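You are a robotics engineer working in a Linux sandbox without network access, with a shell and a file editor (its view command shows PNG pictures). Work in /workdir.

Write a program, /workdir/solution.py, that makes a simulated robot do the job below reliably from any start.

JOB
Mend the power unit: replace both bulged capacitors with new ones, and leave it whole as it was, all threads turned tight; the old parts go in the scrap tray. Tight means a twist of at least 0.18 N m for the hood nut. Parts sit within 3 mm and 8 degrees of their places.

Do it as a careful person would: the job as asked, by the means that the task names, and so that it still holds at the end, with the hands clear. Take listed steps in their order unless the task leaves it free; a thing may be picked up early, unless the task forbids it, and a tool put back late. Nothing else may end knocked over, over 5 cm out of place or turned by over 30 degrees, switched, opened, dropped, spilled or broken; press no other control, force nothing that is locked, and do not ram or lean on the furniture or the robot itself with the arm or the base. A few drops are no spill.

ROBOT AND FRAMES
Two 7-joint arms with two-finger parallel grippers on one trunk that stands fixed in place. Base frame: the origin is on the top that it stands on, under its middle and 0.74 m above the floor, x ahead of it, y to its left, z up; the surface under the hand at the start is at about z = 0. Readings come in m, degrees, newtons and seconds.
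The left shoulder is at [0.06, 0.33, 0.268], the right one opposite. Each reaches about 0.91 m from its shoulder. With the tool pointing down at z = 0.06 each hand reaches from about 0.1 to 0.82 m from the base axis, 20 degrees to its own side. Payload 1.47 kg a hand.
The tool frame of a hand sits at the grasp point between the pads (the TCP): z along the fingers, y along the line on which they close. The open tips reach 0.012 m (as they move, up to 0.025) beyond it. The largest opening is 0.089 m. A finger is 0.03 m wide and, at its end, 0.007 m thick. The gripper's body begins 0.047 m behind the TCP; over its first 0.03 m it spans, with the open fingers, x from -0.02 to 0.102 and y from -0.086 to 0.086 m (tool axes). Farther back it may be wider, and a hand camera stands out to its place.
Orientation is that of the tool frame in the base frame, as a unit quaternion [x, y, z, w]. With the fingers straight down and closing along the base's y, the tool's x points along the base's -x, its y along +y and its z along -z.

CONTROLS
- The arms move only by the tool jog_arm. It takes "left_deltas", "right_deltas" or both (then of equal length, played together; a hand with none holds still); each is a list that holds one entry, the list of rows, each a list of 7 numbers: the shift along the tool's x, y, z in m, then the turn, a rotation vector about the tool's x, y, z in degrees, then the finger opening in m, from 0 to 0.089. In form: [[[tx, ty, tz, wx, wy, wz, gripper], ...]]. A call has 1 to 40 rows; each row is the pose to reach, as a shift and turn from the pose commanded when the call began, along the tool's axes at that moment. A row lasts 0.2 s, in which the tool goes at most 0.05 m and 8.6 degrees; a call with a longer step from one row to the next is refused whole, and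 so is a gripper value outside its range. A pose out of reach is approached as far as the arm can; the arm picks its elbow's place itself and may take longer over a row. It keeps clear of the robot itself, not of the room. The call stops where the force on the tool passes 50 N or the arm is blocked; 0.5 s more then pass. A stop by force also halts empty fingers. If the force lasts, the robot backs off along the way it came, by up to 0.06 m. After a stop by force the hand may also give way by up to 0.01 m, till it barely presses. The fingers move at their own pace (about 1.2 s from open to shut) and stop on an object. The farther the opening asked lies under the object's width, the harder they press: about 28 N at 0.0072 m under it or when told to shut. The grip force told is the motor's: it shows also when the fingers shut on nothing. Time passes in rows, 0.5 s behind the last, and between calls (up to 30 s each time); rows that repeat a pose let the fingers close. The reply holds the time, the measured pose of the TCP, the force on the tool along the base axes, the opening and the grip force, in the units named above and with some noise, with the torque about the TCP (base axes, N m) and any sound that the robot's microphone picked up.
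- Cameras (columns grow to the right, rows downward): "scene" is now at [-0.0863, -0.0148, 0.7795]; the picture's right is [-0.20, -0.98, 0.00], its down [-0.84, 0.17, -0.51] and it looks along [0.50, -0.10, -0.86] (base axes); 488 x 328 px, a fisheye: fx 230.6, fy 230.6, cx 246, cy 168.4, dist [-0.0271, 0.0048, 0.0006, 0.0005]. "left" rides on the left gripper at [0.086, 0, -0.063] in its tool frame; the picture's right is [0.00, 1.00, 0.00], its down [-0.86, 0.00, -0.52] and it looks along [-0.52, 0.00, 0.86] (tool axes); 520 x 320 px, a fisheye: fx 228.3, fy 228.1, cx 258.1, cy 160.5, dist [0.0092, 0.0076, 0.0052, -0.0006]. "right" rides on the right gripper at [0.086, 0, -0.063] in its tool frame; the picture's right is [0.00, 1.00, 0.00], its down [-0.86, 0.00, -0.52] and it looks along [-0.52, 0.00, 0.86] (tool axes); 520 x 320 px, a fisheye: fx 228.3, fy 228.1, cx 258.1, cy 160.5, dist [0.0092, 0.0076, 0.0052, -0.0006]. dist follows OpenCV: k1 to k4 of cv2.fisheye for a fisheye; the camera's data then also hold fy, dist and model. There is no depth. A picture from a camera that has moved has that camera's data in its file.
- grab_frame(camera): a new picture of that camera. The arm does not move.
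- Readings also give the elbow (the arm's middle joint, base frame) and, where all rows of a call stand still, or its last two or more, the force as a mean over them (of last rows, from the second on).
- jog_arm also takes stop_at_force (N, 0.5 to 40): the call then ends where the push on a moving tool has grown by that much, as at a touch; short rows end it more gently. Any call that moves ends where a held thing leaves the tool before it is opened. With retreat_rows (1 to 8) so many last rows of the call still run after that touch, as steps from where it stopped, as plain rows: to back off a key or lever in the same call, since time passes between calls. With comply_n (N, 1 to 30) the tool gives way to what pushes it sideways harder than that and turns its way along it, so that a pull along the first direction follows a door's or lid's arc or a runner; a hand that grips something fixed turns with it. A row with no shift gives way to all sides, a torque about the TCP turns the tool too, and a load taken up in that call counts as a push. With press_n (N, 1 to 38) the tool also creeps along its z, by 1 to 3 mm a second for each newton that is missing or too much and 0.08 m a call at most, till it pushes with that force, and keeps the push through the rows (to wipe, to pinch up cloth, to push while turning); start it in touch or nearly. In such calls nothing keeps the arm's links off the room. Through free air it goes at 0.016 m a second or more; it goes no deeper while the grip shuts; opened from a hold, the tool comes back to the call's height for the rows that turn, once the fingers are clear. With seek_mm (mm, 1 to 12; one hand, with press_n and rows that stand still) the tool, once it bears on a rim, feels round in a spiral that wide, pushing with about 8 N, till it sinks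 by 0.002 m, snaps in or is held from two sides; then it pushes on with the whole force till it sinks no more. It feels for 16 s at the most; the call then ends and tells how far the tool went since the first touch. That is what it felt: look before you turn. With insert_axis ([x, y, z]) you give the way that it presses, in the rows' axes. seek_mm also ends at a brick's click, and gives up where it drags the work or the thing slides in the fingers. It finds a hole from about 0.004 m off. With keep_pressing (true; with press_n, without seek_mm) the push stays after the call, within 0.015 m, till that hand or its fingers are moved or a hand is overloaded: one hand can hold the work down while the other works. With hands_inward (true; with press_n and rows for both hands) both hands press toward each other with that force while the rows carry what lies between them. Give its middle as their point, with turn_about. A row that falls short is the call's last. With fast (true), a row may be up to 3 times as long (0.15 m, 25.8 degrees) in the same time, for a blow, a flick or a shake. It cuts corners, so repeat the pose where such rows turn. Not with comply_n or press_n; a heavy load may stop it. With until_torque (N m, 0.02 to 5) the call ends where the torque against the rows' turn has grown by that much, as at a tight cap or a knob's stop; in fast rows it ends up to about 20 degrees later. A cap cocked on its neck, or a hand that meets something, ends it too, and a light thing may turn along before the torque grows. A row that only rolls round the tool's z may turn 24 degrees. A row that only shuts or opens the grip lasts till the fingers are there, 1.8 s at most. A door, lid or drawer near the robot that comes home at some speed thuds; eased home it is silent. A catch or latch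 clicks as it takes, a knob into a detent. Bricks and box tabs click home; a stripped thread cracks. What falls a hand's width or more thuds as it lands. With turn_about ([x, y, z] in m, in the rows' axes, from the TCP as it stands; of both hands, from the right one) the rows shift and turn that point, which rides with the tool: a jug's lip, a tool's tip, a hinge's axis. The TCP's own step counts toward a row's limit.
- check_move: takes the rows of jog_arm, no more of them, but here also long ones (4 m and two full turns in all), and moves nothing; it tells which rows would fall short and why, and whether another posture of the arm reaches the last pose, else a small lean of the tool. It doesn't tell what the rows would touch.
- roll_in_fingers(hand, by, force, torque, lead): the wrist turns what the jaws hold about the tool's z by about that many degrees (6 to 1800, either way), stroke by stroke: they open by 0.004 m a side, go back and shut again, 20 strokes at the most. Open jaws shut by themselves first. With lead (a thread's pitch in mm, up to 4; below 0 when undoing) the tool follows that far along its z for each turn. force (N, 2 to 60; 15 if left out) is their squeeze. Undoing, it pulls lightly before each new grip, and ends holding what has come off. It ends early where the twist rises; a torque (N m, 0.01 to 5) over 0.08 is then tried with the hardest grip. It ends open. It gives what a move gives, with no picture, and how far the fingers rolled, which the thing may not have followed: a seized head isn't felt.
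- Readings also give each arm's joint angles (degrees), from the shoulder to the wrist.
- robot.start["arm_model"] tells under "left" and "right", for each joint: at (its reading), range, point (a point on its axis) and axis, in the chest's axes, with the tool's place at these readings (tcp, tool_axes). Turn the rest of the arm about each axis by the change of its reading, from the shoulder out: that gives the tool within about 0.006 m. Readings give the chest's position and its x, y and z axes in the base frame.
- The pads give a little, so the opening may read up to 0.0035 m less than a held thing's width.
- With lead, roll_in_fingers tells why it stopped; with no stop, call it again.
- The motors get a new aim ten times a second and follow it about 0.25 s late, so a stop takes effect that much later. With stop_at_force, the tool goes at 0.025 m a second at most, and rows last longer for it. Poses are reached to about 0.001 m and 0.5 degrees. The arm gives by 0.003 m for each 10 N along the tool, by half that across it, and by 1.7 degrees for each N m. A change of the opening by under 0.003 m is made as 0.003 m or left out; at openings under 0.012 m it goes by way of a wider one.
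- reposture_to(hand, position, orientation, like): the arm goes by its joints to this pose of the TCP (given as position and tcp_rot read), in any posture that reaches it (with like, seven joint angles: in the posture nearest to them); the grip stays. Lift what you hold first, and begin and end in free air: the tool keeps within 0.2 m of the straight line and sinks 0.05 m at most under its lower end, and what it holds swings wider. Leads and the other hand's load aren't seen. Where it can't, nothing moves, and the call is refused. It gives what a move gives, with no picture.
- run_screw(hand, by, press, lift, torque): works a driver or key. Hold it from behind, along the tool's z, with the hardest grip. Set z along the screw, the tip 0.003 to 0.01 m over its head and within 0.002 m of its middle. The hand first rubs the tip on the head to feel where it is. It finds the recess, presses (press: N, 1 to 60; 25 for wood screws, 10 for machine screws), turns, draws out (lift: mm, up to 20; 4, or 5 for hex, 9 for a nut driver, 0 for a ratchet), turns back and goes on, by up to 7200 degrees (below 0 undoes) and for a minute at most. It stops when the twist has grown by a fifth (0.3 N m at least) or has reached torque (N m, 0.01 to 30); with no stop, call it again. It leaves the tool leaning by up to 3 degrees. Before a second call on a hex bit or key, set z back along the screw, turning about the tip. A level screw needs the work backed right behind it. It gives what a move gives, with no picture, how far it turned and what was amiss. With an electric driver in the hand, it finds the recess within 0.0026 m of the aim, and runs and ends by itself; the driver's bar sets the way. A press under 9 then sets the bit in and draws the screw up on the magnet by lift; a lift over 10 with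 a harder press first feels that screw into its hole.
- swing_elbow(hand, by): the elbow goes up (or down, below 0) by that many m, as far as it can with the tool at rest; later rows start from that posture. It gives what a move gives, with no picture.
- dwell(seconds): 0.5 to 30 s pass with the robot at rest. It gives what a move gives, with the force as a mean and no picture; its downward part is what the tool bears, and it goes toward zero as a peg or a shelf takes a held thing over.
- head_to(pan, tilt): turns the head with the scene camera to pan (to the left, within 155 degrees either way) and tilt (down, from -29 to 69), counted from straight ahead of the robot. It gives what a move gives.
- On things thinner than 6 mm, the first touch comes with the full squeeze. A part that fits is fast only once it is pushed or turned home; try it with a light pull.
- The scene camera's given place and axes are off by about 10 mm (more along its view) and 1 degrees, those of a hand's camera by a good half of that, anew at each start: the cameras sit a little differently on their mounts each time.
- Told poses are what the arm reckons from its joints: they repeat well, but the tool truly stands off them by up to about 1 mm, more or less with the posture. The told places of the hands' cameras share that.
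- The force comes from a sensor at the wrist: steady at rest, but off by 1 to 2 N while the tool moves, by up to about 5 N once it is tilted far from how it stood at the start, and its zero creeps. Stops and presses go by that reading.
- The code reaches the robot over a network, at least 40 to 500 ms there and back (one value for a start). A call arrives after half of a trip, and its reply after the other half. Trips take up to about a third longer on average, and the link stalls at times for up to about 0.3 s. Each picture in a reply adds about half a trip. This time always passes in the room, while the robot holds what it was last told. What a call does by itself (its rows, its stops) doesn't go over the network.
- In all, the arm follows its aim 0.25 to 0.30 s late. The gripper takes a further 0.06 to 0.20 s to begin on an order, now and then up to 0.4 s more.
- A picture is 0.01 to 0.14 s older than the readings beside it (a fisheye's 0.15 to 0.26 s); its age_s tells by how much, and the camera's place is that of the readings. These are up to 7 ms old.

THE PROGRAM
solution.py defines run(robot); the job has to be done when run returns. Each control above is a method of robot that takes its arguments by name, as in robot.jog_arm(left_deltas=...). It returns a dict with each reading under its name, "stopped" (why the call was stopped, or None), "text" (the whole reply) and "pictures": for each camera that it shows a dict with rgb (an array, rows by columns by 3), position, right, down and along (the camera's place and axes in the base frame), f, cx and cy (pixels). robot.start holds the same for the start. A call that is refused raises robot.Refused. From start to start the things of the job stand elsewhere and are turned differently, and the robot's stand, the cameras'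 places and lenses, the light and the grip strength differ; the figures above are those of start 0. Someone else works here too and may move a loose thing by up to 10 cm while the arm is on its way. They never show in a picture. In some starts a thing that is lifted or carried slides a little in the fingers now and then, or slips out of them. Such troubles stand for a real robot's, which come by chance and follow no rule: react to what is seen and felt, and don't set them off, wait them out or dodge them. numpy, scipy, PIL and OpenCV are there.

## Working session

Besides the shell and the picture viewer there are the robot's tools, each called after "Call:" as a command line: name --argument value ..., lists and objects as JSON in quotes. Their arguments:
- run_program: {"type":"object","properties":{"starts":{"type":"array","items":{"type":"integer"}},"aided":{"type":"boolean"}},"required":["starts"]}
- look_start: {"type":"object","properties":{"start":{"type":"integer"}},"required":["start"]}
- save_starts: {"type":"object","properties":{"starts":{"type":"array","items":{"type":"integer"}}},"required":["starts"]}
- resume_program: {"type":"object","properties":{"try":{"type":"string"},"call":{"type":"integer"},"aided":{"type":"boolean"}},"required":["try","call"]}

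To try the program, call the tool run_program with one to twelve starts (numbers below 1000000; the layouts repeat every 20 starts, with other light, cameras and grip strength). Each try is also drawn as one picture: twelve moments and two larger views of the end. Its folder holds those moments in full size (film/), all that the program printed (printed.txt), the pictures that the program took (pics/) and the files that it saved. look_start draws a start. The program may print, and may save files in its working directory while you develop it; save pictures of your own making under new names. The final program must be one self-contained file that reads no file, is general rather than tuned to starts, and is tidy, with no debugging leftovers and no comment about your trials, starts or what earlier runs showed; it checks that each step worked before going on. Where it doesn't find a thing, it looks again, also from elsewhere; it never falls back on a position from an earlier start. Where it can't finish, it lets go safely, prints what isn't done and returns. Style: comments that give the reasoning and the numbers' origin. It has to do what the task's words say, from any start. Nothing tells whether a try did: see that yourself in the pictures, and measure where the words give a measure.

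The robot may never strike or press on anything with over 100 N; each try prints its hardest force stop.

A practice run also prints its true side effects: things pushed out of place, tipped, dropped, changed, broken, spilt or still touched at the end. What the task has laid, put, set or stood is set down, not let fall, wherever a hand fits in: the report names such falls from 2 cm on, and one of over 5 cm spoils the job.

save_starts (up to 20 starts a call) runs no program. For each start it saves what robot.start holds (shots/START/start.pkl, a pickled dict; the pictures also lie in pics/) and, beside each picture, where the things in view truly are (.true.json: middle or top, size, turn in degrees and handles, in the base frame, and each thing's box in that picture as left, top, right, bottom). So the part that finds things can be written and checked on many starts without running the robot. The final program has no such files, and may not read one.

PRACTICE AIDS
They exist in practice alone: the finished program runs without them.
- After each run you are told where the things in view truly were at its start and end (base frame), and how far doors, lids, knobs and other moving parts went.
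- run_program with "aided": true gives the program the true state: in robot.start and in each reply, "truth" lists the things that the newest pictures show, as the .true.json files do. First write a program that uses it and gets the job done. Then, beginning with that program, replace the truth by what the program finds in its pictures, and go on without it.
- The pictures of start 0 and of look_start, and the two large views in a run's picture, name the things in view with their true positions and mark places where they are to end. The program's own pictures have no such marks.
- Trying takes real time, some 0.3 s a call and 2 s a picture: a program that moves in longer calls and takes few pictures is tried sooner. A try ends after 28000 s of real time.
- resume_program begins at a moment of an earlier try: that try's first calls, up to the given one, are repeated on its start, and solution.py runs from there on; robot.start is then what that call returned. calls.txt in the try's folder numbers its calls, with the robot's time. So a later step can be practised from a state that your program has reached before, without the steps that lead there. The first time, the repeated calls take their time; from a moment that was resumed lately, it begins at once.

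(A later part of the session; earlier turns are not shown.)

Call:
run_program --starts '[211,204,131,123,113,114,116,128,162,166,177,178]' --aided true

```text
start 211: the program ran to its end; ended at 1265 s after 540 calls; force stops 0; side effects: none; picture: runs/036_start211/film.png
truly, at the start (base frame, m): vented hood middle [0.399, 0.1, 0.062], turned -90.0 degrees; capacitor middle [0.267, 0.104, 0.02], turned 158.0 degrees; capacitor middle [0.363, -0.245, 0.02], turned 63.0 degrees; hood nut middle [0.399, 0.198, 0.083], turned -90.0 degrees; hood nut middle [0.399, 0.002, 0.083], turned -90.0 degrees; scrap top [0.434, -0.135, 0.012], turned -90.0 degrees; scrap tray middle [0.434, -0.135, 0.02], turned -90.0 degrees; power unit middle [0.399, 0.1, 0.05], turned -90.0 degrees; power unit leaflet middle [0.635, 0.1, 0.141], turned -90.0 degrees; power job board middle [0.474, 0.1, 0.012], turned -90.0 degrees
truly, at the end (base frame, m): vented hood middle [0.4, 0.101, 0.062], turned -90.0 degrees; hood nut middle [0.399, 0.198, 0.083], turned -50.0 degrees; hood nut middle [0.399, 0.002, 0.083], turned 60.0 degrees; bulged capacitor middle [0.427, -0.162, 0.024], turned 85.0 degrees; bulged capacitor middle [0.424, -0.102, 0.024], turned 85.0 degrees; scrap top [0.434, -0.135, 0.012], turned -90.0 degrees; power unit middle [0.399, 0.1, 0.05], turned -90.0 degrees; power job board middle [0.474, 0.1, 0.012], turned -90.0 degrees; scrap tray middle [0.434, -0.135, 0.02], turned -90.0 degrees; power unit leaflet middle [0.635, 0.1, 0.141], turned -90.0 degrees; pocket torch middle [0.085, -0.585, 0.048], turned -86.0 degrees; screen cloth middle [0.293, -0.686, 0.02], its own corners [[0.177, -0.641, 0.001], [0.224, -0.76, 0.001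], [0.358, -0.703, 0.001], [0.304, -0.585, 0.001]], 20% lying open; valve carton middle [0.015, -0.585, 0.038], turned -86.0 degrees; caddy leaflet middle [0.529, -0.55, 0.133], turned -90.0 degrees
END ok 1264.5 []

start 204: the program ran to its end; ended at 958 s after 422 calls; force stops 0; side effects: none; picture: runs/036_start204/film.png
truly, at the start (base frame, m): vented hood middle [0.399, 0.1, 0.062], turned -90.0 degrees; capacitor middle [0.251, -0.112, 0.02], turned 134.0 degrees; capacitor middle [0.355, -0.181, 0.021], turned 127.0 degrees; hood nut middle [0.399, 0.198, 0.083], turned -90.0 degrees; hood nut middle [0.399, 0.002, 0.083], turned -90.0 degrees; scrap top [0.434, -0.135, 0.012], turned -90.0 degrees; scrap tray middle [0.434, -0.135, 0.02], turned -90.0 degrees; power unit middle [0.399, 0.1, 0.05], turned -90.0 degrees; power job board middle [0.474, 0.1, 0.012], turned -90.0 degrees; power unit leaflet middle [0.635, 0.1, 0.141], turned -90.0 degrees
truly, at the end (base frame, m): vented hood middle [0.399, 0.1, 0.062], turned -90.0 degrees; hood nut middle [0.399, 0.198, 0.083], turned 41.0 degrees; hood nut middle [0.399, 0.002, 0.083], turned 57.0 degrees; bulged capacitor middle [0.421, -0.167, 0.024], turned -90.0 degrees; bulged capacitor middle [0.435, -0.111, 0.024], turned -88.0 degrees; scrap top [0.434, -0.135, 0.012], turned -90.0 degrees; power unit middle [0.399, 0.1, 0.05], turned -90.0 degrees; power job board middle [0.474, 0.1, 0.012], turned -90.0 degrees; scrap tray middle [0.434, -0.135, 0.02], turned -90.0 degrees; power unit leaflet middle [0.635, 0.1, 0.141], turned -90.0 degrees; pocket torch middle [0.085, -0.585, 0.048], turned -86.0 degrees; screen cloth middle [0.293, -0.686, 0.02], its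 own corners [[0.177, -0.641, 0.001], [0.224, -0.76, 0.001], [0.358, -0.703, 0.001], [0.304, -0.585, 0.001]], 20% lying open; valve carton middle [0.015, -0.585, 0.038], turned -86.0 degrees; caddy leaflet middle [0.529, -0.55, 0.133], turned -90.0 degrees
END ok 957.5 []

start 131: the program ran to its end; ended at 1061 s after 501 calls; force stops 0; side effects: none; picture: runs/036_start131/film.png
truly, at the start (base frame, m): vented hood middle [0.399, 0.1, 0.062], turned -90.0 degrees; capacitor middle [0.267, 0.104, 0.02], turned 158.0 degrees; capacitor middle [0.363, -0.245, 0.02], turned 63.0 degrees; hood nut middle [0.399, 0.198, 0.083], turned -90.0 degrees; hood nut middle [0.399, 0.002, 0.083], turned -90.0 degrees; scrap top [0.434, -0.135, 0.012], turned -90.0 degrees; power unit middle [0.399, 0.1, 0.05], turned -90.0 degrees; scrap tray middle [0.434, -0.135, 0.02], turned -90.0 degrees; power job board middle [0.474, 0.1, 0.012], turned -90.0 degrees; power unit leaflet middle [0.635, 0.1, 0.141], turned -90.0 degrees
truly, at the end (base frame, m): vented hood middle [0.399, 0.101, 0.062], turned -90.0 degrees; hood nut middle [0.399, 0.199, 0.083], turned 47.0 degrees; hood nut middle [0.399, 0.003, 0.083], turned 60.0 degrees; bulged capacitor middle [0.42, -0.162, 0.024], turned 86.0 degrees; bulged capacitor middle [0.427, -0.098, 0.024], turned 82.0 degrees; scrap top [0.434, -0.135, 0.012], turned -90.0 degrees; power unit middle [0.399, 0.101, 0.05], turned -90.0 degrees; power job board middle [0.474, 0.1, 0.012], turned -90.0 degrees; scrap tray middle [0.434, -0.135, 0.02], turned -90.0 degrees; power unit leaflet middle [0.635, 0.1, 0.141], turned -90.0 degrees; pocket torch middle [0.085, -0.585, 0.048], turned -86.0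 degrees; screen cloth middle [0.293, -0.686, 0.02], its own corners [[0.177, -0.641, 0.001], [0.224, -0.76, 0.001], [0.358, -0.703, 0.001], [0.304, -0.585, 0.001]], 20% lying open; valve carton middle [0.015, -0.585, 0.038], turned -86.0 degrees; caddy leaflet middle [0.529, -0.55, 0.133], turned -90.0 degrees
END ok 1061.4 []

start 123: the program ran to its end; ended at 1071 s after 543 calls; force stops 0; side effects: none; picture: runs/036_start123/film.png
truly, at the start (base frame, m): vented hood middle [0.399, 0.1, 0.062], turned -90.0 degrees; capacitor middle [0.25, -0.004, 0.02], turned -162.0 degrees; capacitor middle [0.356, -0.242, 0.02], turned 90.0 degrees; hood nut middle [0.399, 0.198, 0.083], turned -90.0 degrees; hood nut middle [0.399, 0.002, 0.083], turned -90.0 degrees; scrap top [0.434, -0.135, 0.012], turned -90.0 degrees; scrap tray middle [0.434, -0.135, 0.02], turned -90.0 degrees; power unit middle [0.399, 0.1, 0.05], turned -90.0 degrees; power unit leaflet middle [0.635, 0.1, 0.141], turned -90.0 degrees; power job board middle [0.474, 0.1, 0.012], turned -90.0 degrees
truly, at the end (base frame, m): vented hood middle [0.399, 0.101, 0.062], turned -90.0 degrees; hood nut middle [0.398, 0.199, 0.083], turned -66.0 degrees; hood nut middle [0.399, 0.003, 0.083], turned 57.0 degrees; bulged capacitor middle [0.42, -0.16, 0.024], turned 83.0 degrees; bulged capacitor middle [0.429, -0.106, 0.024], turned -90.0 degrees; scrap top [0.434, -0.135, 0.012], turned -90.0 degrees; power unit middle [0.398, 0.101, 0.05], turned -90.0 degrees; power job board middle [0.474, 0.1, 0.012], turned -90.0 degrees; scrap tray middle [0.434, -0.135, 0.02], turned -90.0 degrees; power unit leaflet middle [0.635, 0.1, 0.141], turned -90.0 degrees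; pocket torch middle [0.085, -0.585, 0.048], turned -86.0 degrees; screen cloth middle [0.293, -0.686, 0.02], its own corners [[0.177, -0.641, 0.001], [0.224, -0.76, 0.001], [0.358, -0.703, 0.001], [0.304, -0.585, 0.001]], 20% lying open; valve carton middle [0.015, -0.585, 0.038], turned -86.0 degrees; caddy leaflet middle [0.529, -0.55, 0.133], turned -90.0 degrees
END ok 1070.5 ['put back: the part slipped out of the fingers']

start 113: the program ran to its end; ended at 935 s after 430 calls; force stops 0; side effects: none; picture: runs/036_start113/film.png
truly, at the start (base frame, m): vented hood middle [0.399, 0.1, 0.062], turned -90.0 degrees; capacitor middle [0.231, -0.034, 0.02], turned 22.0 degrees; capacitor middle [0.339, -0.237, 0.02], turned 91.0 degrees; hood nut middle [0.399, 0.198, 0.083], turned -90.0 degrees; hood nut middle [0.399, 0.002, 0.083], turned -90.0 degrees; scrap top [0.434, -0.135, 0.012], turned -90.0 degrees; scrap tray middle [0.434, -0.135, 0.02], turned -90.0 degrees; power unit middle [0.399, 0.1, 0.05], turned -90.0 degrees; power unit leaflet middle [0.635, 0.1, 0.141], turned -90.0 degrees; power job board middle [0.474, 0.1, 0.012], turned -90.0 degrees
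truly, at the end (base frame, m): vented hood middle [0.399, 0.101, 0.062], turned -90.0 degrees; hood nut middle [0.397, 0.199, 0.083], turned 47.0 degrees; hood nut middle [0.399, 0.003, 0.083], turned 58.0 degrees; bulged capacitor middle [0.422, -0.162, 0.024], turned 89.0 degrees; bulged capacitor middle [0.428, -0.109, 0.024], turned -90.0 degrees; scrap top [0.434, -0.135, 0.012], turned -90.0 degrees; power unit middle [0.398, 0.101, 0.05], turned -90.0 degrees; power job board middle [0.474, 0.1, 0.012], turned -90.0 degrees; scrap tray middle [0.434, -0.135, 0.02], turned -90.0 degrees; power unit leaflet middle [0.635, 0.1, 0.141], turned -90.0 degrees; pocket torch middle [0.085, -0.585, 0.048], turned -86.0 degrees; screen cloth middle [0.293, -0.686, 0.02], its own corners [[0.177, -0.641, 0.001], [0.224, -0.76, 0.001], [0.358, -0.703, 0.001], [0.304, -0.585, 0.001]], 20% lying open; valve carton middle [0.015, -0.585, 0.038], turned -86.0 degrees; caddy leaflet middle [0.529, -0.55, 0.133], turned -90.0 degrees
END ok 935.3 []

start 114: the program ran to its end; ended at 868 s after 422 calls; force stops 0; side effects: none; picture: runs/036_start114/film.png
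truly, at the start (base frame, m): vented hood middle [0.399, 0.15, 0.062], turned -90.0 degrees; capacitor middle [0.249, -0.009, 0.02], turned 59.0 degrees; capacitor middle [0.319, -0.11, 0.041], turned -90.0 degrees; hood nut middle [0.399, 0.248, 0.083], turned -90.0 degrees; hood nut middle [0.399, 0.052, 0.083], turned -90.0 degrees; scrap top [0.434, -0.085, 0.012], turned -90.0 degrees; scrap tray middle [0.434, -0.085, 0.02], turned -90.0 degrees; power unit middle [0.399, 0.15, 0.05], turned -90.0 degrees; power job board middle [0.474, 0.15, 0.012], turned -90.0 degrees; power unit leaflet middle [0.635, 0.15, 0.141], turned -90.0 degrees
truly, at the end (base frame, m): vented hood middle [0.399, 0.151, 0.062], turned -89.0 degrees; hood nut middle [0.398, 0.248, 0.083], turned 36.0 degrees; hood nut middle [0.399, 0.052, 0.083], turned 57.0 degrees; bulged capacitor middle [0.422, -0.109, 0.024], turned 81.0 degrees; bulged capacitor middle [0.437, -0.052, 0.024], turned 86.0 degrees; scrap top [0.434, -0.085, 0.012], turned -90.0 degrees; power unit middle [0.399, 0.15, 0.05], turned -90.0 degrees; power job board middle [0.474, 0.15, 0.012], turned -90.0 degrees; scrap tray middle [0.434, -0.085, 0.02], turned -90.0 degrees; power unit leaflet middle [0.635, 0.15, 0.141], turned -90.0 degrees; pocket torch middle [0.085, -0.535, 0.048], turned -86.0 degrees; screen cloth middle [0.293, -0.636, 0.02], its own corners [[0.177, -0.591, 0.001], [0.224, -0.71, 0.001], [0.358, -0.653, 0.001], [0.305, -0.535, 0.001]], 20% lying open; valve carton middle [0.015, -0.535, 0.038], turned -86.0 degrees; caddy leaflet middle [0.529, -0.5, 0.133], turned -90.0 degrees
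END ok 868.3 ['find unit: the views of the hood do not agree']

start 116: the program ran to its end; ended at 989 s after 449 calls; force stops 0; side effects: none; picture: runs/036_start116/film.png
truly, at the start (base frame, m): vented hood middle [0.399, 0.2, 0.062], turned -90.0 degrees; capacitor middle [0.299, 0.068, 0.02], turned 95.0 degrees; capacitor middle [0.351, -0.129, 0.02], turned 142.0 degrees; hood nut middle [0.399, 0.298, 0.083], turned -90.0 degrees; hood nut middle [0.399, 0.102, 0.083], turned -90.0 degrees; scrap top [0.434, -0.035, 0.012], turned -90.0 degrees; power unit middle [0.399, 0.2, 0.05], turned -90.0 degrees; scrap tray middle [0.434, -0.035, 0.02], turned -90.0 degrees; power unit leaflet middle [0.635, 0.2, 0.141], turned -90.0 degrees; power job board middle [0.474, 0.2, 0.012], turned -90.0 degrees
truly, at the end (base frame, m): vented hood middle [0.4, 0.2, 0.062], turned -90.0 degrees; hood nut middle [0.398, 0.298, 0.083], turned -68.0 degrees; hood nut middle [0.399, 0.102, 0.083], turned 63.0 degrees; bulged capacitor middle [0.422, -0.067, 0.024], turned -90.0 degrees; bulged capacitor middle [0.432, -0.003, 0.024], turned 85.0 degrees; scrap top [0.434, -0.035, 0.012], turned -90.0 degrees; power unit middle [0.399, 0.2, 0.05], turned -90.0 degrees; power job board middle [0.474, 0.2, 0.012], turned -90.0 degrees; scrap tray middle [0.434, -0.035, 0.02], turned -90.0 degrees; power unit leaflet middle [0.635, 0.2, 0.141], turned -90.0 degrees; screen cloth middle [0.293, -0.586, 0.02], its own corners [[0.177, -0.541, 0.001], [0.224, -0.66, 0.001], [0.358, -0.603, 0.001], [0.305, -0.485, 0.001]], 20% lying open; pocket torch middle [0.085, -0.485, 0.048], turned -86.0 degrees; valve carton middle [0.015, -0.485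, 0.038], turned -86.0 degrees
END ok 989.2 []

start 128: the program ran to its end; ended at 1063 s after 479 calls; force stops 0; side effects: none; picture: runs/036_start128/film.png
truly, at the start (base frame, m): vented hood middle [0.349, 0.15, 0.062], turned -90.0 degrees; capacitor middle [0.195, 0.076, 0.02], turned -119.0 degrees; capacitor middle [0.279, -0.21, 0.02], turned 146.0 degrees; hood nut middle [0.349, 0.248, 0.083], turned -90.0 degrees; hood nut middle [0.349, 0.052, 0.083], turned -90.0 degrees; scrap top [0.375, -0.102, 0.012], turned -26.0 degrees; scrap tray middle [0.375, -0.102, 0.02], turned -26.0 degrees; power unit leaflet middle [0.585, 0.15, 0.141], turned -90.0 degrees; power unit middle [0.349, 0.15, 0.05], turned -90.0 degrees; power job board middle [0.424, 0.15, 0.012], turned -90.0 degrees
truly, at the end (base frame, m): vented hood middle [0.349, 0.151, 0.062], turned -90.0 degrees; hood nut middle [0.349, 0.249, 0.083], turned -68.0 degrees; hood nut middle [0.349, 0.053, 0.083], turned -131.0 degrees; bulged capacitor middle [0.408, -0.104, 0.024], turned -27.0 degrees; bulged capacitor middle [0.344, -0.082, 0.024], turned 162.0 degrees; scrap top [0.375, -0.102, 0.012], turned -26.0 degrees; power unit middle [0.349, 0.151, 0.05], turned -90.0 degrees; power job board middle [0.424, 0.15, 0.012], turned -90.0 degrees; power unit leaflet middle [0.585, 0.15, 0.141], turned -90.0 degrees; scrap tray middle [0.375, -0.102, 0.02], turned -26.0 degrees; screen cloth middle [0.243, -0.636, 0.02], its own corners [[0.127, -0.591, 0.001], [0.174, -0.71, 0.001], [0.308, -0.653, 0.001], [0.254, -0.535, 0.001]], 20% lying open; pocket torch middle [0.035, -0.535, 0.048], turned -86.0 degrees; caddy leaflet middle [0.479, -0.5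, 0.133], turned -90.0 degrees; valve carton middle [-0.035, -0.535, 0.038], turned -86.0 degrees
END ok 1062.5 ['take off: the part slipped out of the fingers']

start 162: the program ran to its end; ended at 962 s after 441 calls; force stops 0; side effects: none; picture: runs/036_start162/film.png
truly, at the start (base frame, m): vented hood middle [0.399, 0.1, 0.062], turned -90.0 degrees; capacitor middle [0.244, -0.046, 0.02], turned 2.0 degrees; capacitor middle [0.373, -0.139, 0.02], turned -28.0 degrees; hood nut middle [0.399, 0.198, 0.083], turned -90.0 degrees; hood nut middle [0.399, 0.002, 0.083], turned -90.0 degrees; scrap top [0.325, -0.244, 0.012], turned -7.0 degrees; power unit middle [0.399, 0.1, 0.05], turned -90.0 degrees; power job board middle [0.474, 0.1, 0.012], turned -90.0 degrees; power unit leaflet middle [0.635, 0.1, 0.141], turned -90.0 degrees; scrap tray middle [0.325, -0.244, 0.02], turned -7.0 degrees
truly, at the end (base frame, m): vented hood middle [0.4, 0.101, 0.062], turned -90.0 degrees; hood nut middle [0.398, 0.198, 0.083], turned 36.0 degrees; hood nut middle [0.399, 0.002, 0.083], turned 70.0 degrees; bulged capacitor middle [0.353, -0.234, 0.024], turned 175.0 degrees; bulged capacitor middle [0.299, -0.247, 0.024], turned -16.0 degrees; scrap top [0.325, -0.244, 0.012], turned -7.0 degrees; power unit middle [0.399, 0.1, 0.05], turned -90.0 degrees; power job board middle [0.474, 0.1, 0.012], turned -90.0 degrees; power unit leaflet middle [0.635, 0.1, 0.141], turned -90.0 degrees; pocket torch middle [0.085, -0.585, 0.048], turned -86.0 degrees; screen cloth middle [0.293, -0.686, 0.02], its own corners [[0.177, -0.641, 0.001], [0.224, -0.76, 0.001], [0.358, -0.703, 0.001], [0.304, -0.585, 0.001]], 20% lying open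; scrap tray middle [0.325, -0.244, 0.02], turned -7.0 degrees; valve carton middle [0.015, -0.585, 0.038], turned -86.0 degrees; caddy leaflet middle [0.529, -0.55, 0.133], turned -90.0 degrees
END ok 962.1 ['take off: the part slipped out of the fingers']

start 166: the program ran to its end; ended at 1096 s after 498 calls; force stops 0; side effects: none; picture: runs/036_start166/film.png
truly, at the start (base frame, m): vented hood middle [0.349, 0.2, 0.062], turned -90.0 degrees; capacitor middle [0.21, -0.038, 0.02], turned 162.0 degrees; capacitor middle [0.319, -0.052, 0.02], turned 22.0 degrees; hood nut middle [0.349, 0.298, 0.083], turned -90.0 degrees; hood nut middle [0.349, 0.102, 0.083], turned -90.0 degrees; scrap top [0.384, -0.035, 0.012], turned -90.0 degrees; scrap tray middle [0.384, -0.035, 0.02], turned -90.0 degrees; power unit leaflet middle [0.585, 0.2, 0.141], turned -90.0 degrees; power job board middle [0.424, 0.2, 0.012], turned -90.0 degrees; power unit middle [0.349, 0.2, 0.05], turned -90.0 degrees
truly, at the end (base frame, m): vented hood middle [0.348, 0.201, 0.062], turned -90.0 degrees; hood nut middle [0.348, 0.298, 0.083], turned 36.0 degrees; hood nut middle [0.349, 0.102, 0.083], turned 57.0 degrees; bulged capacitor middle [0.373, -0.066, 0.024], turned -89.0 degrees; bulged capacitor middle [0.382, 0.001, 0.024], turned 88.0 degrees; scrap top [0.384, -0.035, 0.012], turned -90.0 degrees; power unit middle [0.348, 0.2, 0.05], turned -90.0 degrees; power job board middle [0.424, 0.2, 0.012], turned -90.0 degrees; scrap tray middle [0.384, -0.035, 0.02], turned -90.0 degrees; power unit leaflet middle [0.585, 0.2, 0.141], turned -90.0 degrees; screen cloth middle [0.243, -0.586, 0.02], its own corners [[0.127, -0.541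, 0.001], [0.174, -0.66, 0.001], [0.308, -0.603, 0.001], [0.254, -0.485, 0.001]], 20% lying open; pocket torch middle [0.035, -0.485, 0.048], turned -86.0 degrees; valve carton middle [-0.035, -0.485, 0.038], turned -86.0 degrees; caddy leaflet middle [0.479, -0.45, 0.133], turned -90.0 degrees
END ok 1095.7 ['install cap: the part slipped out of the fingers']

start 177: the program ran to its end; ended at 869 s after 438 calls; force stops 0; side effects: none; picture: runs/036_start177/film.png
truly, at the start (base frame, m): vented hood middle [0.399, 0.05, 0.062], turned -90.0 degrees; capacitor middle [0.259, -0.091, 0.02], turned 6.0 degrees; capacitor middle [0.314, -0.277, 0.02], turned 139.0 degrees; hood nut middle [0.399, 0.148, 0.083], turned -90.0 degrees; hood nut middle [0.399, -0.048, 0.083], turned -90.0 degrees; scrap top [0.416, -0.238, 0.012], turned 81.0 degrees; scrap tray middle [0.416, -0.238, 0.02], turned 81.0 degrees; power unit middle [0.399, 0.05, 0.05], turned -90.0 degrees; power unit leaflet middle [0.635, 0.05, 0.141], turned -90.0 degrees; power job board middle [0.474, 0.05, 0.012], turned -90.0 degrees
truly, at the end (base frame, m): vented hood middle [0.399, 0.051, 0.062], turned -90.0 degrees; hood nut middle [0.399, 0.148, 0.083], turned 52.0 degrees; hood nut middle [0.399, -0.048, 0.083], turned 170.0 degrees; bulged capacitor middle [0.4, -0.263, 0.024], turned 78.0 degrees; bulged capacitor middle [0.423, -0.208, 0.024], turned 79.0 degrees; scrap top [0.416, -0.238, 0.012], turned 81.0 degrees; power unit middle [0.399, 0.05, 0.05], turned -90.0 degrees; power job board middle [0.474, 0.05, 0.012], turned -90.0 degrees; power unit leaflet middle [0.635, 0.05, 0.141], turned -90.0 degrees; scrap tray middle [0.416,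 -0.238, 0.02], turned 81.0 degrees; pocket torch middle [0.085, -0.635, 0.048], turned -86.0 degrees; valve carton middle [0.015, -0.635, 0.038], turned -86.0 degrees; screen cloth middle [0.293, -0.736, 0.02], its own corners [[0.177, -0.691, 0.001], [0.224, -0.81, 0.001], [0.358, -0.753, 0.001], [0.304, -0.635, 0.001]], 20% lying open; caddy leaflet middle [0.529, -0.6, 0.133], turned -90.0 degrees
END ok 868.5 ['take off: the part slipped out of the fingers']

start 178: the program ran to its end; ended at 1001 s after 429 calls; force stops 0; side effects: none; picture: runs/036_start178/film.png
truly, at the start (base frame, m): vented hood middle [0.349, 0.05, 0.062], turned -90.0 degrees; capacitor middle [0.202, -0.157, 0.02], turned 28.0 degrees; capacitor middle [0.264, -0.249, 0.025], turned -111.0 degrees; hood nut middle [0.349, 0.148, 0.083], turned -90.0 degrees; hood nut middle [0.349, -0.048, 0.083], turned -90.0 degrees; scrap top [0.384, -0.185, 0.012], turned -90.0 degrees; power unit leaflet middle [0.585, 0.05, 0.141], turned -90.0 degrees; scrap tray middle [0.384, -0.185, 0.02], turned -90.0 degrees; power job board middle [0.424, 0.05, 0.012], turned -90.0 degrees; power unit middle [0.349, 0.05, 0.05], turned -90.0 degrees; caddy leaflet middle [0.479, -0.6, 0.133], turned -90.0 degrees
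truly, at the end (base frame, m): vented hood middle [0.348, 0.051, 0.062], turned -90.0 degrees; hood nut middle [0.348, 0.149, 0.083], turned 41.0 degrees; hood nut middle [0.348, -0.047, 0.083], turned -34.0 degrees; bulged capacitor middle [0.372, -0.211, 0.024], turned 89.0 degrees; bulged capacitor middle [0.374, -0.158, 0.024], turned -87.0 degrees; scrap top [0.384, -0.185, 0.012], turned -90.0 degrees; power unit middle [0.348, 0.051, 0.05], turned -90.0 degrees; power job board middle [0.424, 0.05, 0.012], turned -90.0 degrees; scrap tray middle [0.384, -0.185, 0.02], turned -90.0 degrees; power unit leaflet middle [0.585, 0.05, 0.141], turned -90.0 degrees; pocket torch middle [0.035, -0.635, 0.048], turned -86.0 degrees; screen cloth middle [0.243, -0.736, 0.02], its own corners [[0.127, -0.691, 0.001], [0.174, -0.81, 0.001], [0.308, -0.753, 0.001], [0.254, -0.635, 0.001]], 20% lying open; caddy leaflet middle [0.479, -0.6, 0.133], turned -90.0 degrees; valve carton middle [-0.035, -0.635, 0.038], turned -86.0 degrees
END ok 1001.2 []
```

```bash
cd /workdir; cat final.sh; ls runs | tail -30; grep -n "do not agree" src/*.py; grep -n -B12 -A12 "do not agree" runs/036_start114/log.txt | cut -c1-220
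```

```text
#!/bin/bash
# builds the final solution.py: no hooks, no notes
cd /workdir/src
cat s1_base.py s2_vision.py s3_arm.py s4_hand.py s5_job.py s6_run.py > /tmp/raw.py
python3 - <<'P'
import ast
s=open('/tmp/raw.py').read(); L=s.split('\n'); drop=set()
for n in ast.walk(ast.parse(s)):
    if isinstance(n,ast.Expr) and isinstance(n.value,ast.Call) and getattr(n.value.func,'attr','')=='note': drop|=set(range(n.lineno-1,n.end_lineno))
    if isinstance(n,ast.FunctionDef) and n.name=='note': drop|=set(range(n.lineno-1,n.end_lineno+1))
out='\n'.join(l for i,l in enumerate(L) if i not in drop).rstrip('\n')+'\n'
ast.parse(out); assert 'note(' not in out
open('/workdir/solution.py','w').write(out); print(out.count('\n'),'lines; longest',max(map(len,out.split('\n'))))
P
033_start146
033_start152
033_start155
033_start159
033_start182
034_start200
034_start201
034_start202
034_start203
034_start204
034_start205
034_start206
034_start207
034_start208
034_start209
034_start210
034_start211
035_start211
036_start113
036_start114
036_start116
036_start123
036_start128
036_start131
036_start162
036_start166
036_start177
036_start178
036_start204
036_start211
src/s5_job.py:295:            raise Trouble('the views of the hood do not agree')
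8-  [4] t=16.1 l11  p=[395.4 147.  172.2] yaw=-105.1 lean=-0.2 F=[0.5, -0.2, 0.2] Tz=0.0 w=0.0887 q=[ 12 -13  16 140   5  53 100]  left joints allow a turn about the tool's z of: [280.0, -80.0]
9-  [5] t=16.1 pic
10-  [6] t=19.1 l11  p=[366.  196.9 171.8] yaw=-180.0 lean=0.1 F=[0.4, -0.2, -0.2] Tz=-0.01 w=0.0887 q=[ 23 -23   1 149   0  54  24]  left joints allow a turn about the tool's z of: [250.0, -190.0]
11-  [7] t=19.1 pic
12-  [8] t=20.9 l5  p=[365.2  96.8 171.7] yaw=-179.9 lean=-0.0 F=[0.4, 0.2, -0.1] Tz=-0.01 w=0.0887 q=[ 28 -12   9 140   3  52  35]  left joints allow a turn about the tool's z of: [220.0, -140.0]
13-  [9] t=20.9 pic
14-  [10] t=24.4 l13  p=[355.9 146.6 171.6] yaw=90.0 lean=-0.2 F=[0.4, -0.3, 0.1] Tz=0.0 w=0.0887 q=[ 36 -20  -4 146  -2  53 -56]  left joints allow a turn about the tool's z of: [170.0, -280.0]
15-  [11] t=24.4 pic
16-  [12] t=26.1 l4  p=[435.7 147.  171.5] yaw=-269.8 lean=-0.2 F=[0.4, -0.3, 0.2] Tz=0.0 w=0.0887 q=[ 34  -6  -8 133  -1  53 -63]  left joints allow a turn about the tool's z of: [110.0, -240.0]
17-  [13] t=26.1 pic
18-* told [ 86.34   0.02 -63.82] [-0.49 -1.02  0.  ]
19-* calibrated 1.55 [399.88 147.41  77.  ] -0.93 [11.07  2.91  6.01]
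20:find unit: the views of the hood do not agree
21-  [14] t=32.7 l13  p=[360.1 119.8 270.1] yaw=-180.1 lean=0.0 F=[0.3, 0.1, 0.0] Tz=0.0 w=0.0887 q=[ 29 -22   5 131   2  70  33]  left joints allow a turn about the tool's z of: [220.0, -150.0]
22-  [15] t=32.7 pic
23-* hood 0.96 [396.06 149.58  81.64] 0.02798
24-  [16] t=39.1 l11  p=[396.  149.7 171.8] yaw=-105.1 lean=-0.1 F=[0.7, 0.1, 0.2] Tz=0.0 w=0.0887 q=[ 15 -13  12 140   4  53 100]  left joints allow a turn about the tool's z of: [280.0, -80.0]
25-  [17] t=39.1 pic
26-  [18] t=42.1 l11  p=[366.  199.5 171.6] yaw=-179.9 lean=0.2 F=[0.3, -0.1, 0.1] Tz=-0.01 w=0.0887 q=[ 23 -23   0 149   0  54  23]  left joints allow a turn about the tool's z of: [250.0, -190.0]
27-  [19] t=42.1 pic
28-  [20] t=44.0 l5  p=[365.9  99.7 171.7] yaw=-179.8 lean=0.1 F=[0.5, -0.1, 0.0] Tz=0.0 w=0.0887 q=[ 28 -13   9 140   2  52  35]  left joints allow a turn about the tool's z of: [220.0, -140.0]
29-  [21] t=44.0 pic
30-  [22] t=47.4 l13  p=[356.3 150.2 172.1] yaw=-269.8 lean=0.1 F=[0.4, -0.2, 0.0] Tz=0.0 w=0.0887 q=[ 39 -20  -8 147  -3  53 -56]  left joints allow a turn about the tool's z of: [170.0, -280.0]
31-  [23] t=47.4 pic
32-  [24] t=49.0 l4  p=[436.7 149.4 172.2] yaw=-269.7 lean=0.1 F=[0.2, 0.2, 0.3] Tz=0.0 w=0.0887 q=[ 37  -6 -11 133  -1  53 -63]  left joints allow a turn about the tool's z of: [110.0, -240.0]
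```

```bash
cd /workdir; sed -n 235,345p src/s5_job.py; sed -n 1,8p runs/036_start114/log.txt | cut -c1-200; sed -n 32,45p runs/036_start114/log.txt | cut -c1-200; ls runs/036_start114/pics | head -30
```

```text
                           for match, _ in finds):
                    finds.append(self.close_look(part, guess.pose))
            if any(wanted(match, 0.75) for match, _ in finds):
                break
        finds = [(match, view) for match, view in finds if wanted(match, 0.62)]
        if not finds:
            raise Trouble(f'the {part.name} is not to be found')
        (pose, _, _), view = max(finds, key=lambda find: find[0].quality)
        return pose @ Pose(R=turn('z', 180 * round(wrap(expected.yaw - pose.yaw) / 180))), view

    def locate_tray(self):
        """The first guess, here and for the holder, is its usual place on the mat."""
        pose, view = self.locate(TRAY_PART, self.tray or self.site @ Pose([0, -0.28, TRAY_Z]))
        self.tray = level(pose.p, pose.p[2], pose.yaw)
        return view

    def locate_holder(self):
        pose, view = self.locate(HOLDER_PART, self.holder or self.site @ Pose([-0.08, -0.225, HOLDER_Z]))
        tops = [floor + HOLDER_PART.height for floor in self.floors(pose.p, 0.02)]
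        self.holder = level(pose.p, min(tops, key=lambda z: abs(z - pose.p[2])), pose.yaw)
        return view

    def blocks(self, taken=None):
        """All that is known to stand in the hand's way, but for the part that is or will be taken."""
        blocks = unit_blocks(self.unit, self.filled) + leaflet_blocks(self.site)
        blocks += (tray_blocks(self.tray) if self.tray else []) + (holder_blocks(self.holder) if self.holder else [])
        return blocks + [block for part in (*NUTS, HOOD_PART, BAR_PART) if part.name not in (taken, self.load)
                         for block in part.blocks(self.known_pose(part))]

    def note(self, *words):
        pass

    # ------------------------------------------------------------------------ the unit

    def find_unit(self):
        """Finds the hood, and from it both the unit and the true seat of the camera."""
        turns = [turn('z', yaw) for yaw in range(-90, 90, 3)]
        for y in (0.12, 0.28, -0.04):
            self.travel(Stance(np.array([0.36, y, 0.27]), 180.0))
            view = self.look()
            # Uncalibrated, the camera's height is off by enough to matter to the vents' spacing.
            rough = [scan(view, HOOD, np.array([0.37, y, HOOD_Z + rise]), 0.16, turns)[0]
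                     for rise in np.linspace(-0.02, 0.02, 5)]
            match = best_of(fit([view], HOOD, guess.pose, rise=0.02, tilt=3) for guess in rough)
            self.note('hood', match.quality, match.pose.p * 1000, match.pose.yaw)
            if match.quality > 0.75:                                    # vents one step out match by 0.65
                break
        else:
            raise Trouble('the unit is not to be found')
        hood = level(match.pose.p, HOOD_Z, wrap(match.pose.yaw, 180))
        pictures, tools = [], []
        for x, y, yaw in ((0, 0, 255), (-0.03, 0.05, 180), (-0.03, -0.05, 180), (-0.04, 0, 90), (0.04, 0, 90)):
            self.travel(Stance(hood([x, y, 0.095]), hood.yaw + yaw))
            pictures.append(self.look().lens)
            tools.append(self.arm.pose)
        self.told_mount, self.offset = told_seat(tools, [camera_pose(picture) for picture in pictures])
        mount, hood, misfit = calibrate([self.view_of(picture) for picture in pictures], self.told_mount, hood)
        self.note('told', self.told_mount.p * 1000, self.offset.p * 1000)
        self.note('calibrated', misfit, hood.p * 1000, hood.yaw, (mount.p - self.mount.p) * 1000)
        if misfit > 0.7:                                                # pixels; 0.2 to 0.4 is usual
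            raise Trouble('the views of the hood do not agree')
        self.mount = mount
        self.unit = self.site = level(hood.p, 0, hood.yaw)

    def unit_face(self):
        """What shows of the unit just now, and where that is in the unit's frame."""
        return (BASE, Pose([0, 0, BASE_Z])) if HOOD_PART.name in self.loose else (HOOD, self.hood_seat)

    def sight_unit(self):
        """Measures the unit anew, wherever within 0.12 m it now stands."""
        shape, seat = self.unit_face()
        for rise in (0.13, 0.17, 0.13):
            face = self.unit @ seat
            view = self.look_at(face.p, 90 + self.unit.yaw, face.p[2] + rise, shape.size)
            match = refine(view, shape, face)
            self.note('sight', match.quality, (match.pose.p - face.p) * 1000, match.pose.yaw - face.yaw)
            if match.quality < 0.6:
                turns = [face.R @ turn('z', yaw) for yaw in range(-45, 46, 3)]
                match = best_of(fit([view], shape, guess.pose) for guess in search(view, shape, face.p, 0.12, turns))
            if match.quality > 0.45:
                self.unit = match.pose @ seat.inverse()
                if match.quality > 0.55 and apart(match.pose.p, face.p) < 0.015:
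                    return
        raise Trouble('the unit is not where it was')

    def check_unit(self, view):
        """Makes sure from a close view that the unit has not been moved, and follows a small shift."""
        shape, seat = self.unit_face()
        face = self.unit @ seat
        match = fit([view], shape, face, spin=2)
        shift = apart(match.pose.p, face.p)
        self.note('unit', match.quality, (match.pose.p - face.p) * 1000, match.pose.yaw - face.yaw)
        if match.quality < 0.25 or shift > 0.0025:
            raise Moved('the unit has moved')
        if match.quality > 0.5 and shift > 0.001:                       # less is within the view's error
            self.unit = match.pose @ seat.inverse()

    # ------------------------------------------------------------------------ taking and laying down

    def untried(self, thing, move):
        """Notes a move; False if it was made before on a thing in that place, so in vain."""
        if any(move == earlier and apart(thing.p, place) < 0.006 for place, earlier in self.moves):
            return False
        self.moves.append((thing.p, move))
        return True

    def grip(self, name, pose, stance, width):
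        """Down from above with open fingers, and shut; the width tells whether the part is there."""
        arm = self.arm
        if arm.feel(stance, 7) and arm.pose.p[2] > stance.p[2] + 0.004:
            raise Trouble('the fingers met something on the way down')
* /workdir/runs/036_start114
== 0 clear the right arm away 0
  [1] t=4.2 r18  p=[ 198.8 -599.8  359.7] yaw=-90.1 lean=0.0 F=[-0.2, 0.1, 0.1] Tz=0.0 w=0.0887 q=[   4  -51  -38  123  -29   99 -118]  right joints allow a turn about the tool's z of: [360.0, -110.0]
== 1 find the unit 4.2
  [2] t=9.7 l24  p=[359.9 120.  270. ] yaw=-180.0 lean=-0.2 F=[0.3, -0.1, -0.2] Tz=-0.01 w=0.0887 q=[ 26 -22   8 131   3  70  32]  left joints allow a turn about the tool's z of: [220.0, -180.0]
  [3] t=9.7 pic
* hood 0.96 [395.56 146.85  81.69] 0.14
  [4] t=16.1 l11  p=[395.4 147.  172.2] yaw=-105.1 lean=-0.2 F=[0.5, -0.2, 0.2] Tz=0.0 w=0.0887 q=[ 12 -13  16 140   5  53 100]  left joints allow a turn about the tool's z of: [280.0, -80.0]
  [24] t=49.0 l4  p=[436.7 149.4 172.2] yaw=-269.7 lean=0.1 F=[0.2, 0.2, 0.3] Tz=0.0 w=0.0887 q=[ 37  -6 -11 133  -1  53 -63]  left joints allow a turn about the tool's z of: [110.0, -240.0]
  [25] t=49.0 pic
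* told [ 86.22   0.14 -63.7 ] [-0.35 -1.01  0.  ]
* calibrated 0.18 [399.23 149.21  77.  ] -0.17 [3.46 3.51 4.82]
== 2 take the left nut off 49.0
  [26] t=54.9 l10  p=[344.9 470.7 220.4] yaw=90.0 lean=-0.2 F=[0.5, 0.1, 0.0] Tz=0.0 w=0.0887 q=[ 15 -37 -36 145 -22  68 -96]  left joints allow a turn about the tool's z of: [130.0, -360.0]
  [27] t=54.9 pic
  [28] t=57.4 l8  p=[399.6 246.5 134.8] yaw=89.7 lean=-0.1 F=[0.2, 0.1, -0.3] Tz=0.0 w=0.0405 q=[ 32 -16 -19 149  -7  46 -71]  left joints allow a turn about the tool's z of: [140.0, -260.0]
  [29] t=57.4 pic
* unit 0.61 [-0.24  0.93 -0.  ] 0.08721
  [30] t=58.6 l2  p=[400.2 246.8 128.7] yaw=89.7 lean=-0.1 F=[0.3, -0.2, 0.1] Tz=0.0 w=0.0405 q=[ 32 -15 -19 150  -7  45 -71]  left joints allow a turn about the tool's z of: [140.0, -260.0]
  [31] t=59.7 l2  p=[399.2 247.9 128.5] yaw=89.7 lean=-0.1 F=[0.4, -0.1, 0.2] Tz=0.0 w=0.0405 q=[ 32 -15 -19 150  -7  45 -71]  left joints allow a turn about the tool's z of: [140.0, -260.0]
  [32] t=61.4 l5 {'stop_at_force': 7} p=[399.3 247.4 104.1] yaw=89.7 lean=-0.1 F=[0.4, -0.1, 0.1] Tz=0.0 w=0.0405 q=[ 33 -12 -19 151  -6  40 -72]  left joints allow a turn about the tool's z of: [140.
  [33] t=66.6 l17  p=[399.2 248.  104.7] yaw=-62.7 lean=0.0 F=[1.0, 2.9, -0.1] Tz=-0.03 w=0.028 q=[ 10 -11   4 152   1  40 130]  left joints allow a turn about the tool's z of: [350.0, -50.0]
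000_left.json
000_left.png
000_right.json
000_right.png
000_scene.json
000_scene.png
004_left.json
004_left.png
007_left.json
007_left.png
009_left.json
009_left.png
011_left.json
011_left.png
014_left.json
014_left.png
016_left.json
016_left.png
020_left.json
020_left.png
023_left.json
023_left.png
025_left.json
025_left.png
027_left.json
027_left.png
030_left.json
030_left.png
032_left.json
032_left.png
```

```bash
cd /workdir; ./final.sh; cp solution.py final_v2.py; diff final_v1.py final_v2.py; python3 -m pyflakes solution.py 2>&1 | head; grep -n "open(\|truth\|pickle\|imwrite\|\.save(" solution.py
```

```text
2242 lines; longest 120
2135a2136
>         self.tend_elbow()
2196a2198,2203
>     def tend_elbow(self):
>         """Straight moves let the upper arm's roll wander, till the hand swerves under a push."""
>         if self.site and abs(self.arm.joints[2]) > 30:
>             self.withdraw()
>             self.arm.straighten()
> 
2202,2204c2209
<                 if self.site and abs(self.arm.joints[2]) > 30:          # straight moves let the elbow wander
<                     self.withdraw()
<                     self.arm.straighten()
---
>                 self.tend_elbow()
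python3.13: No module named pyflakes
```

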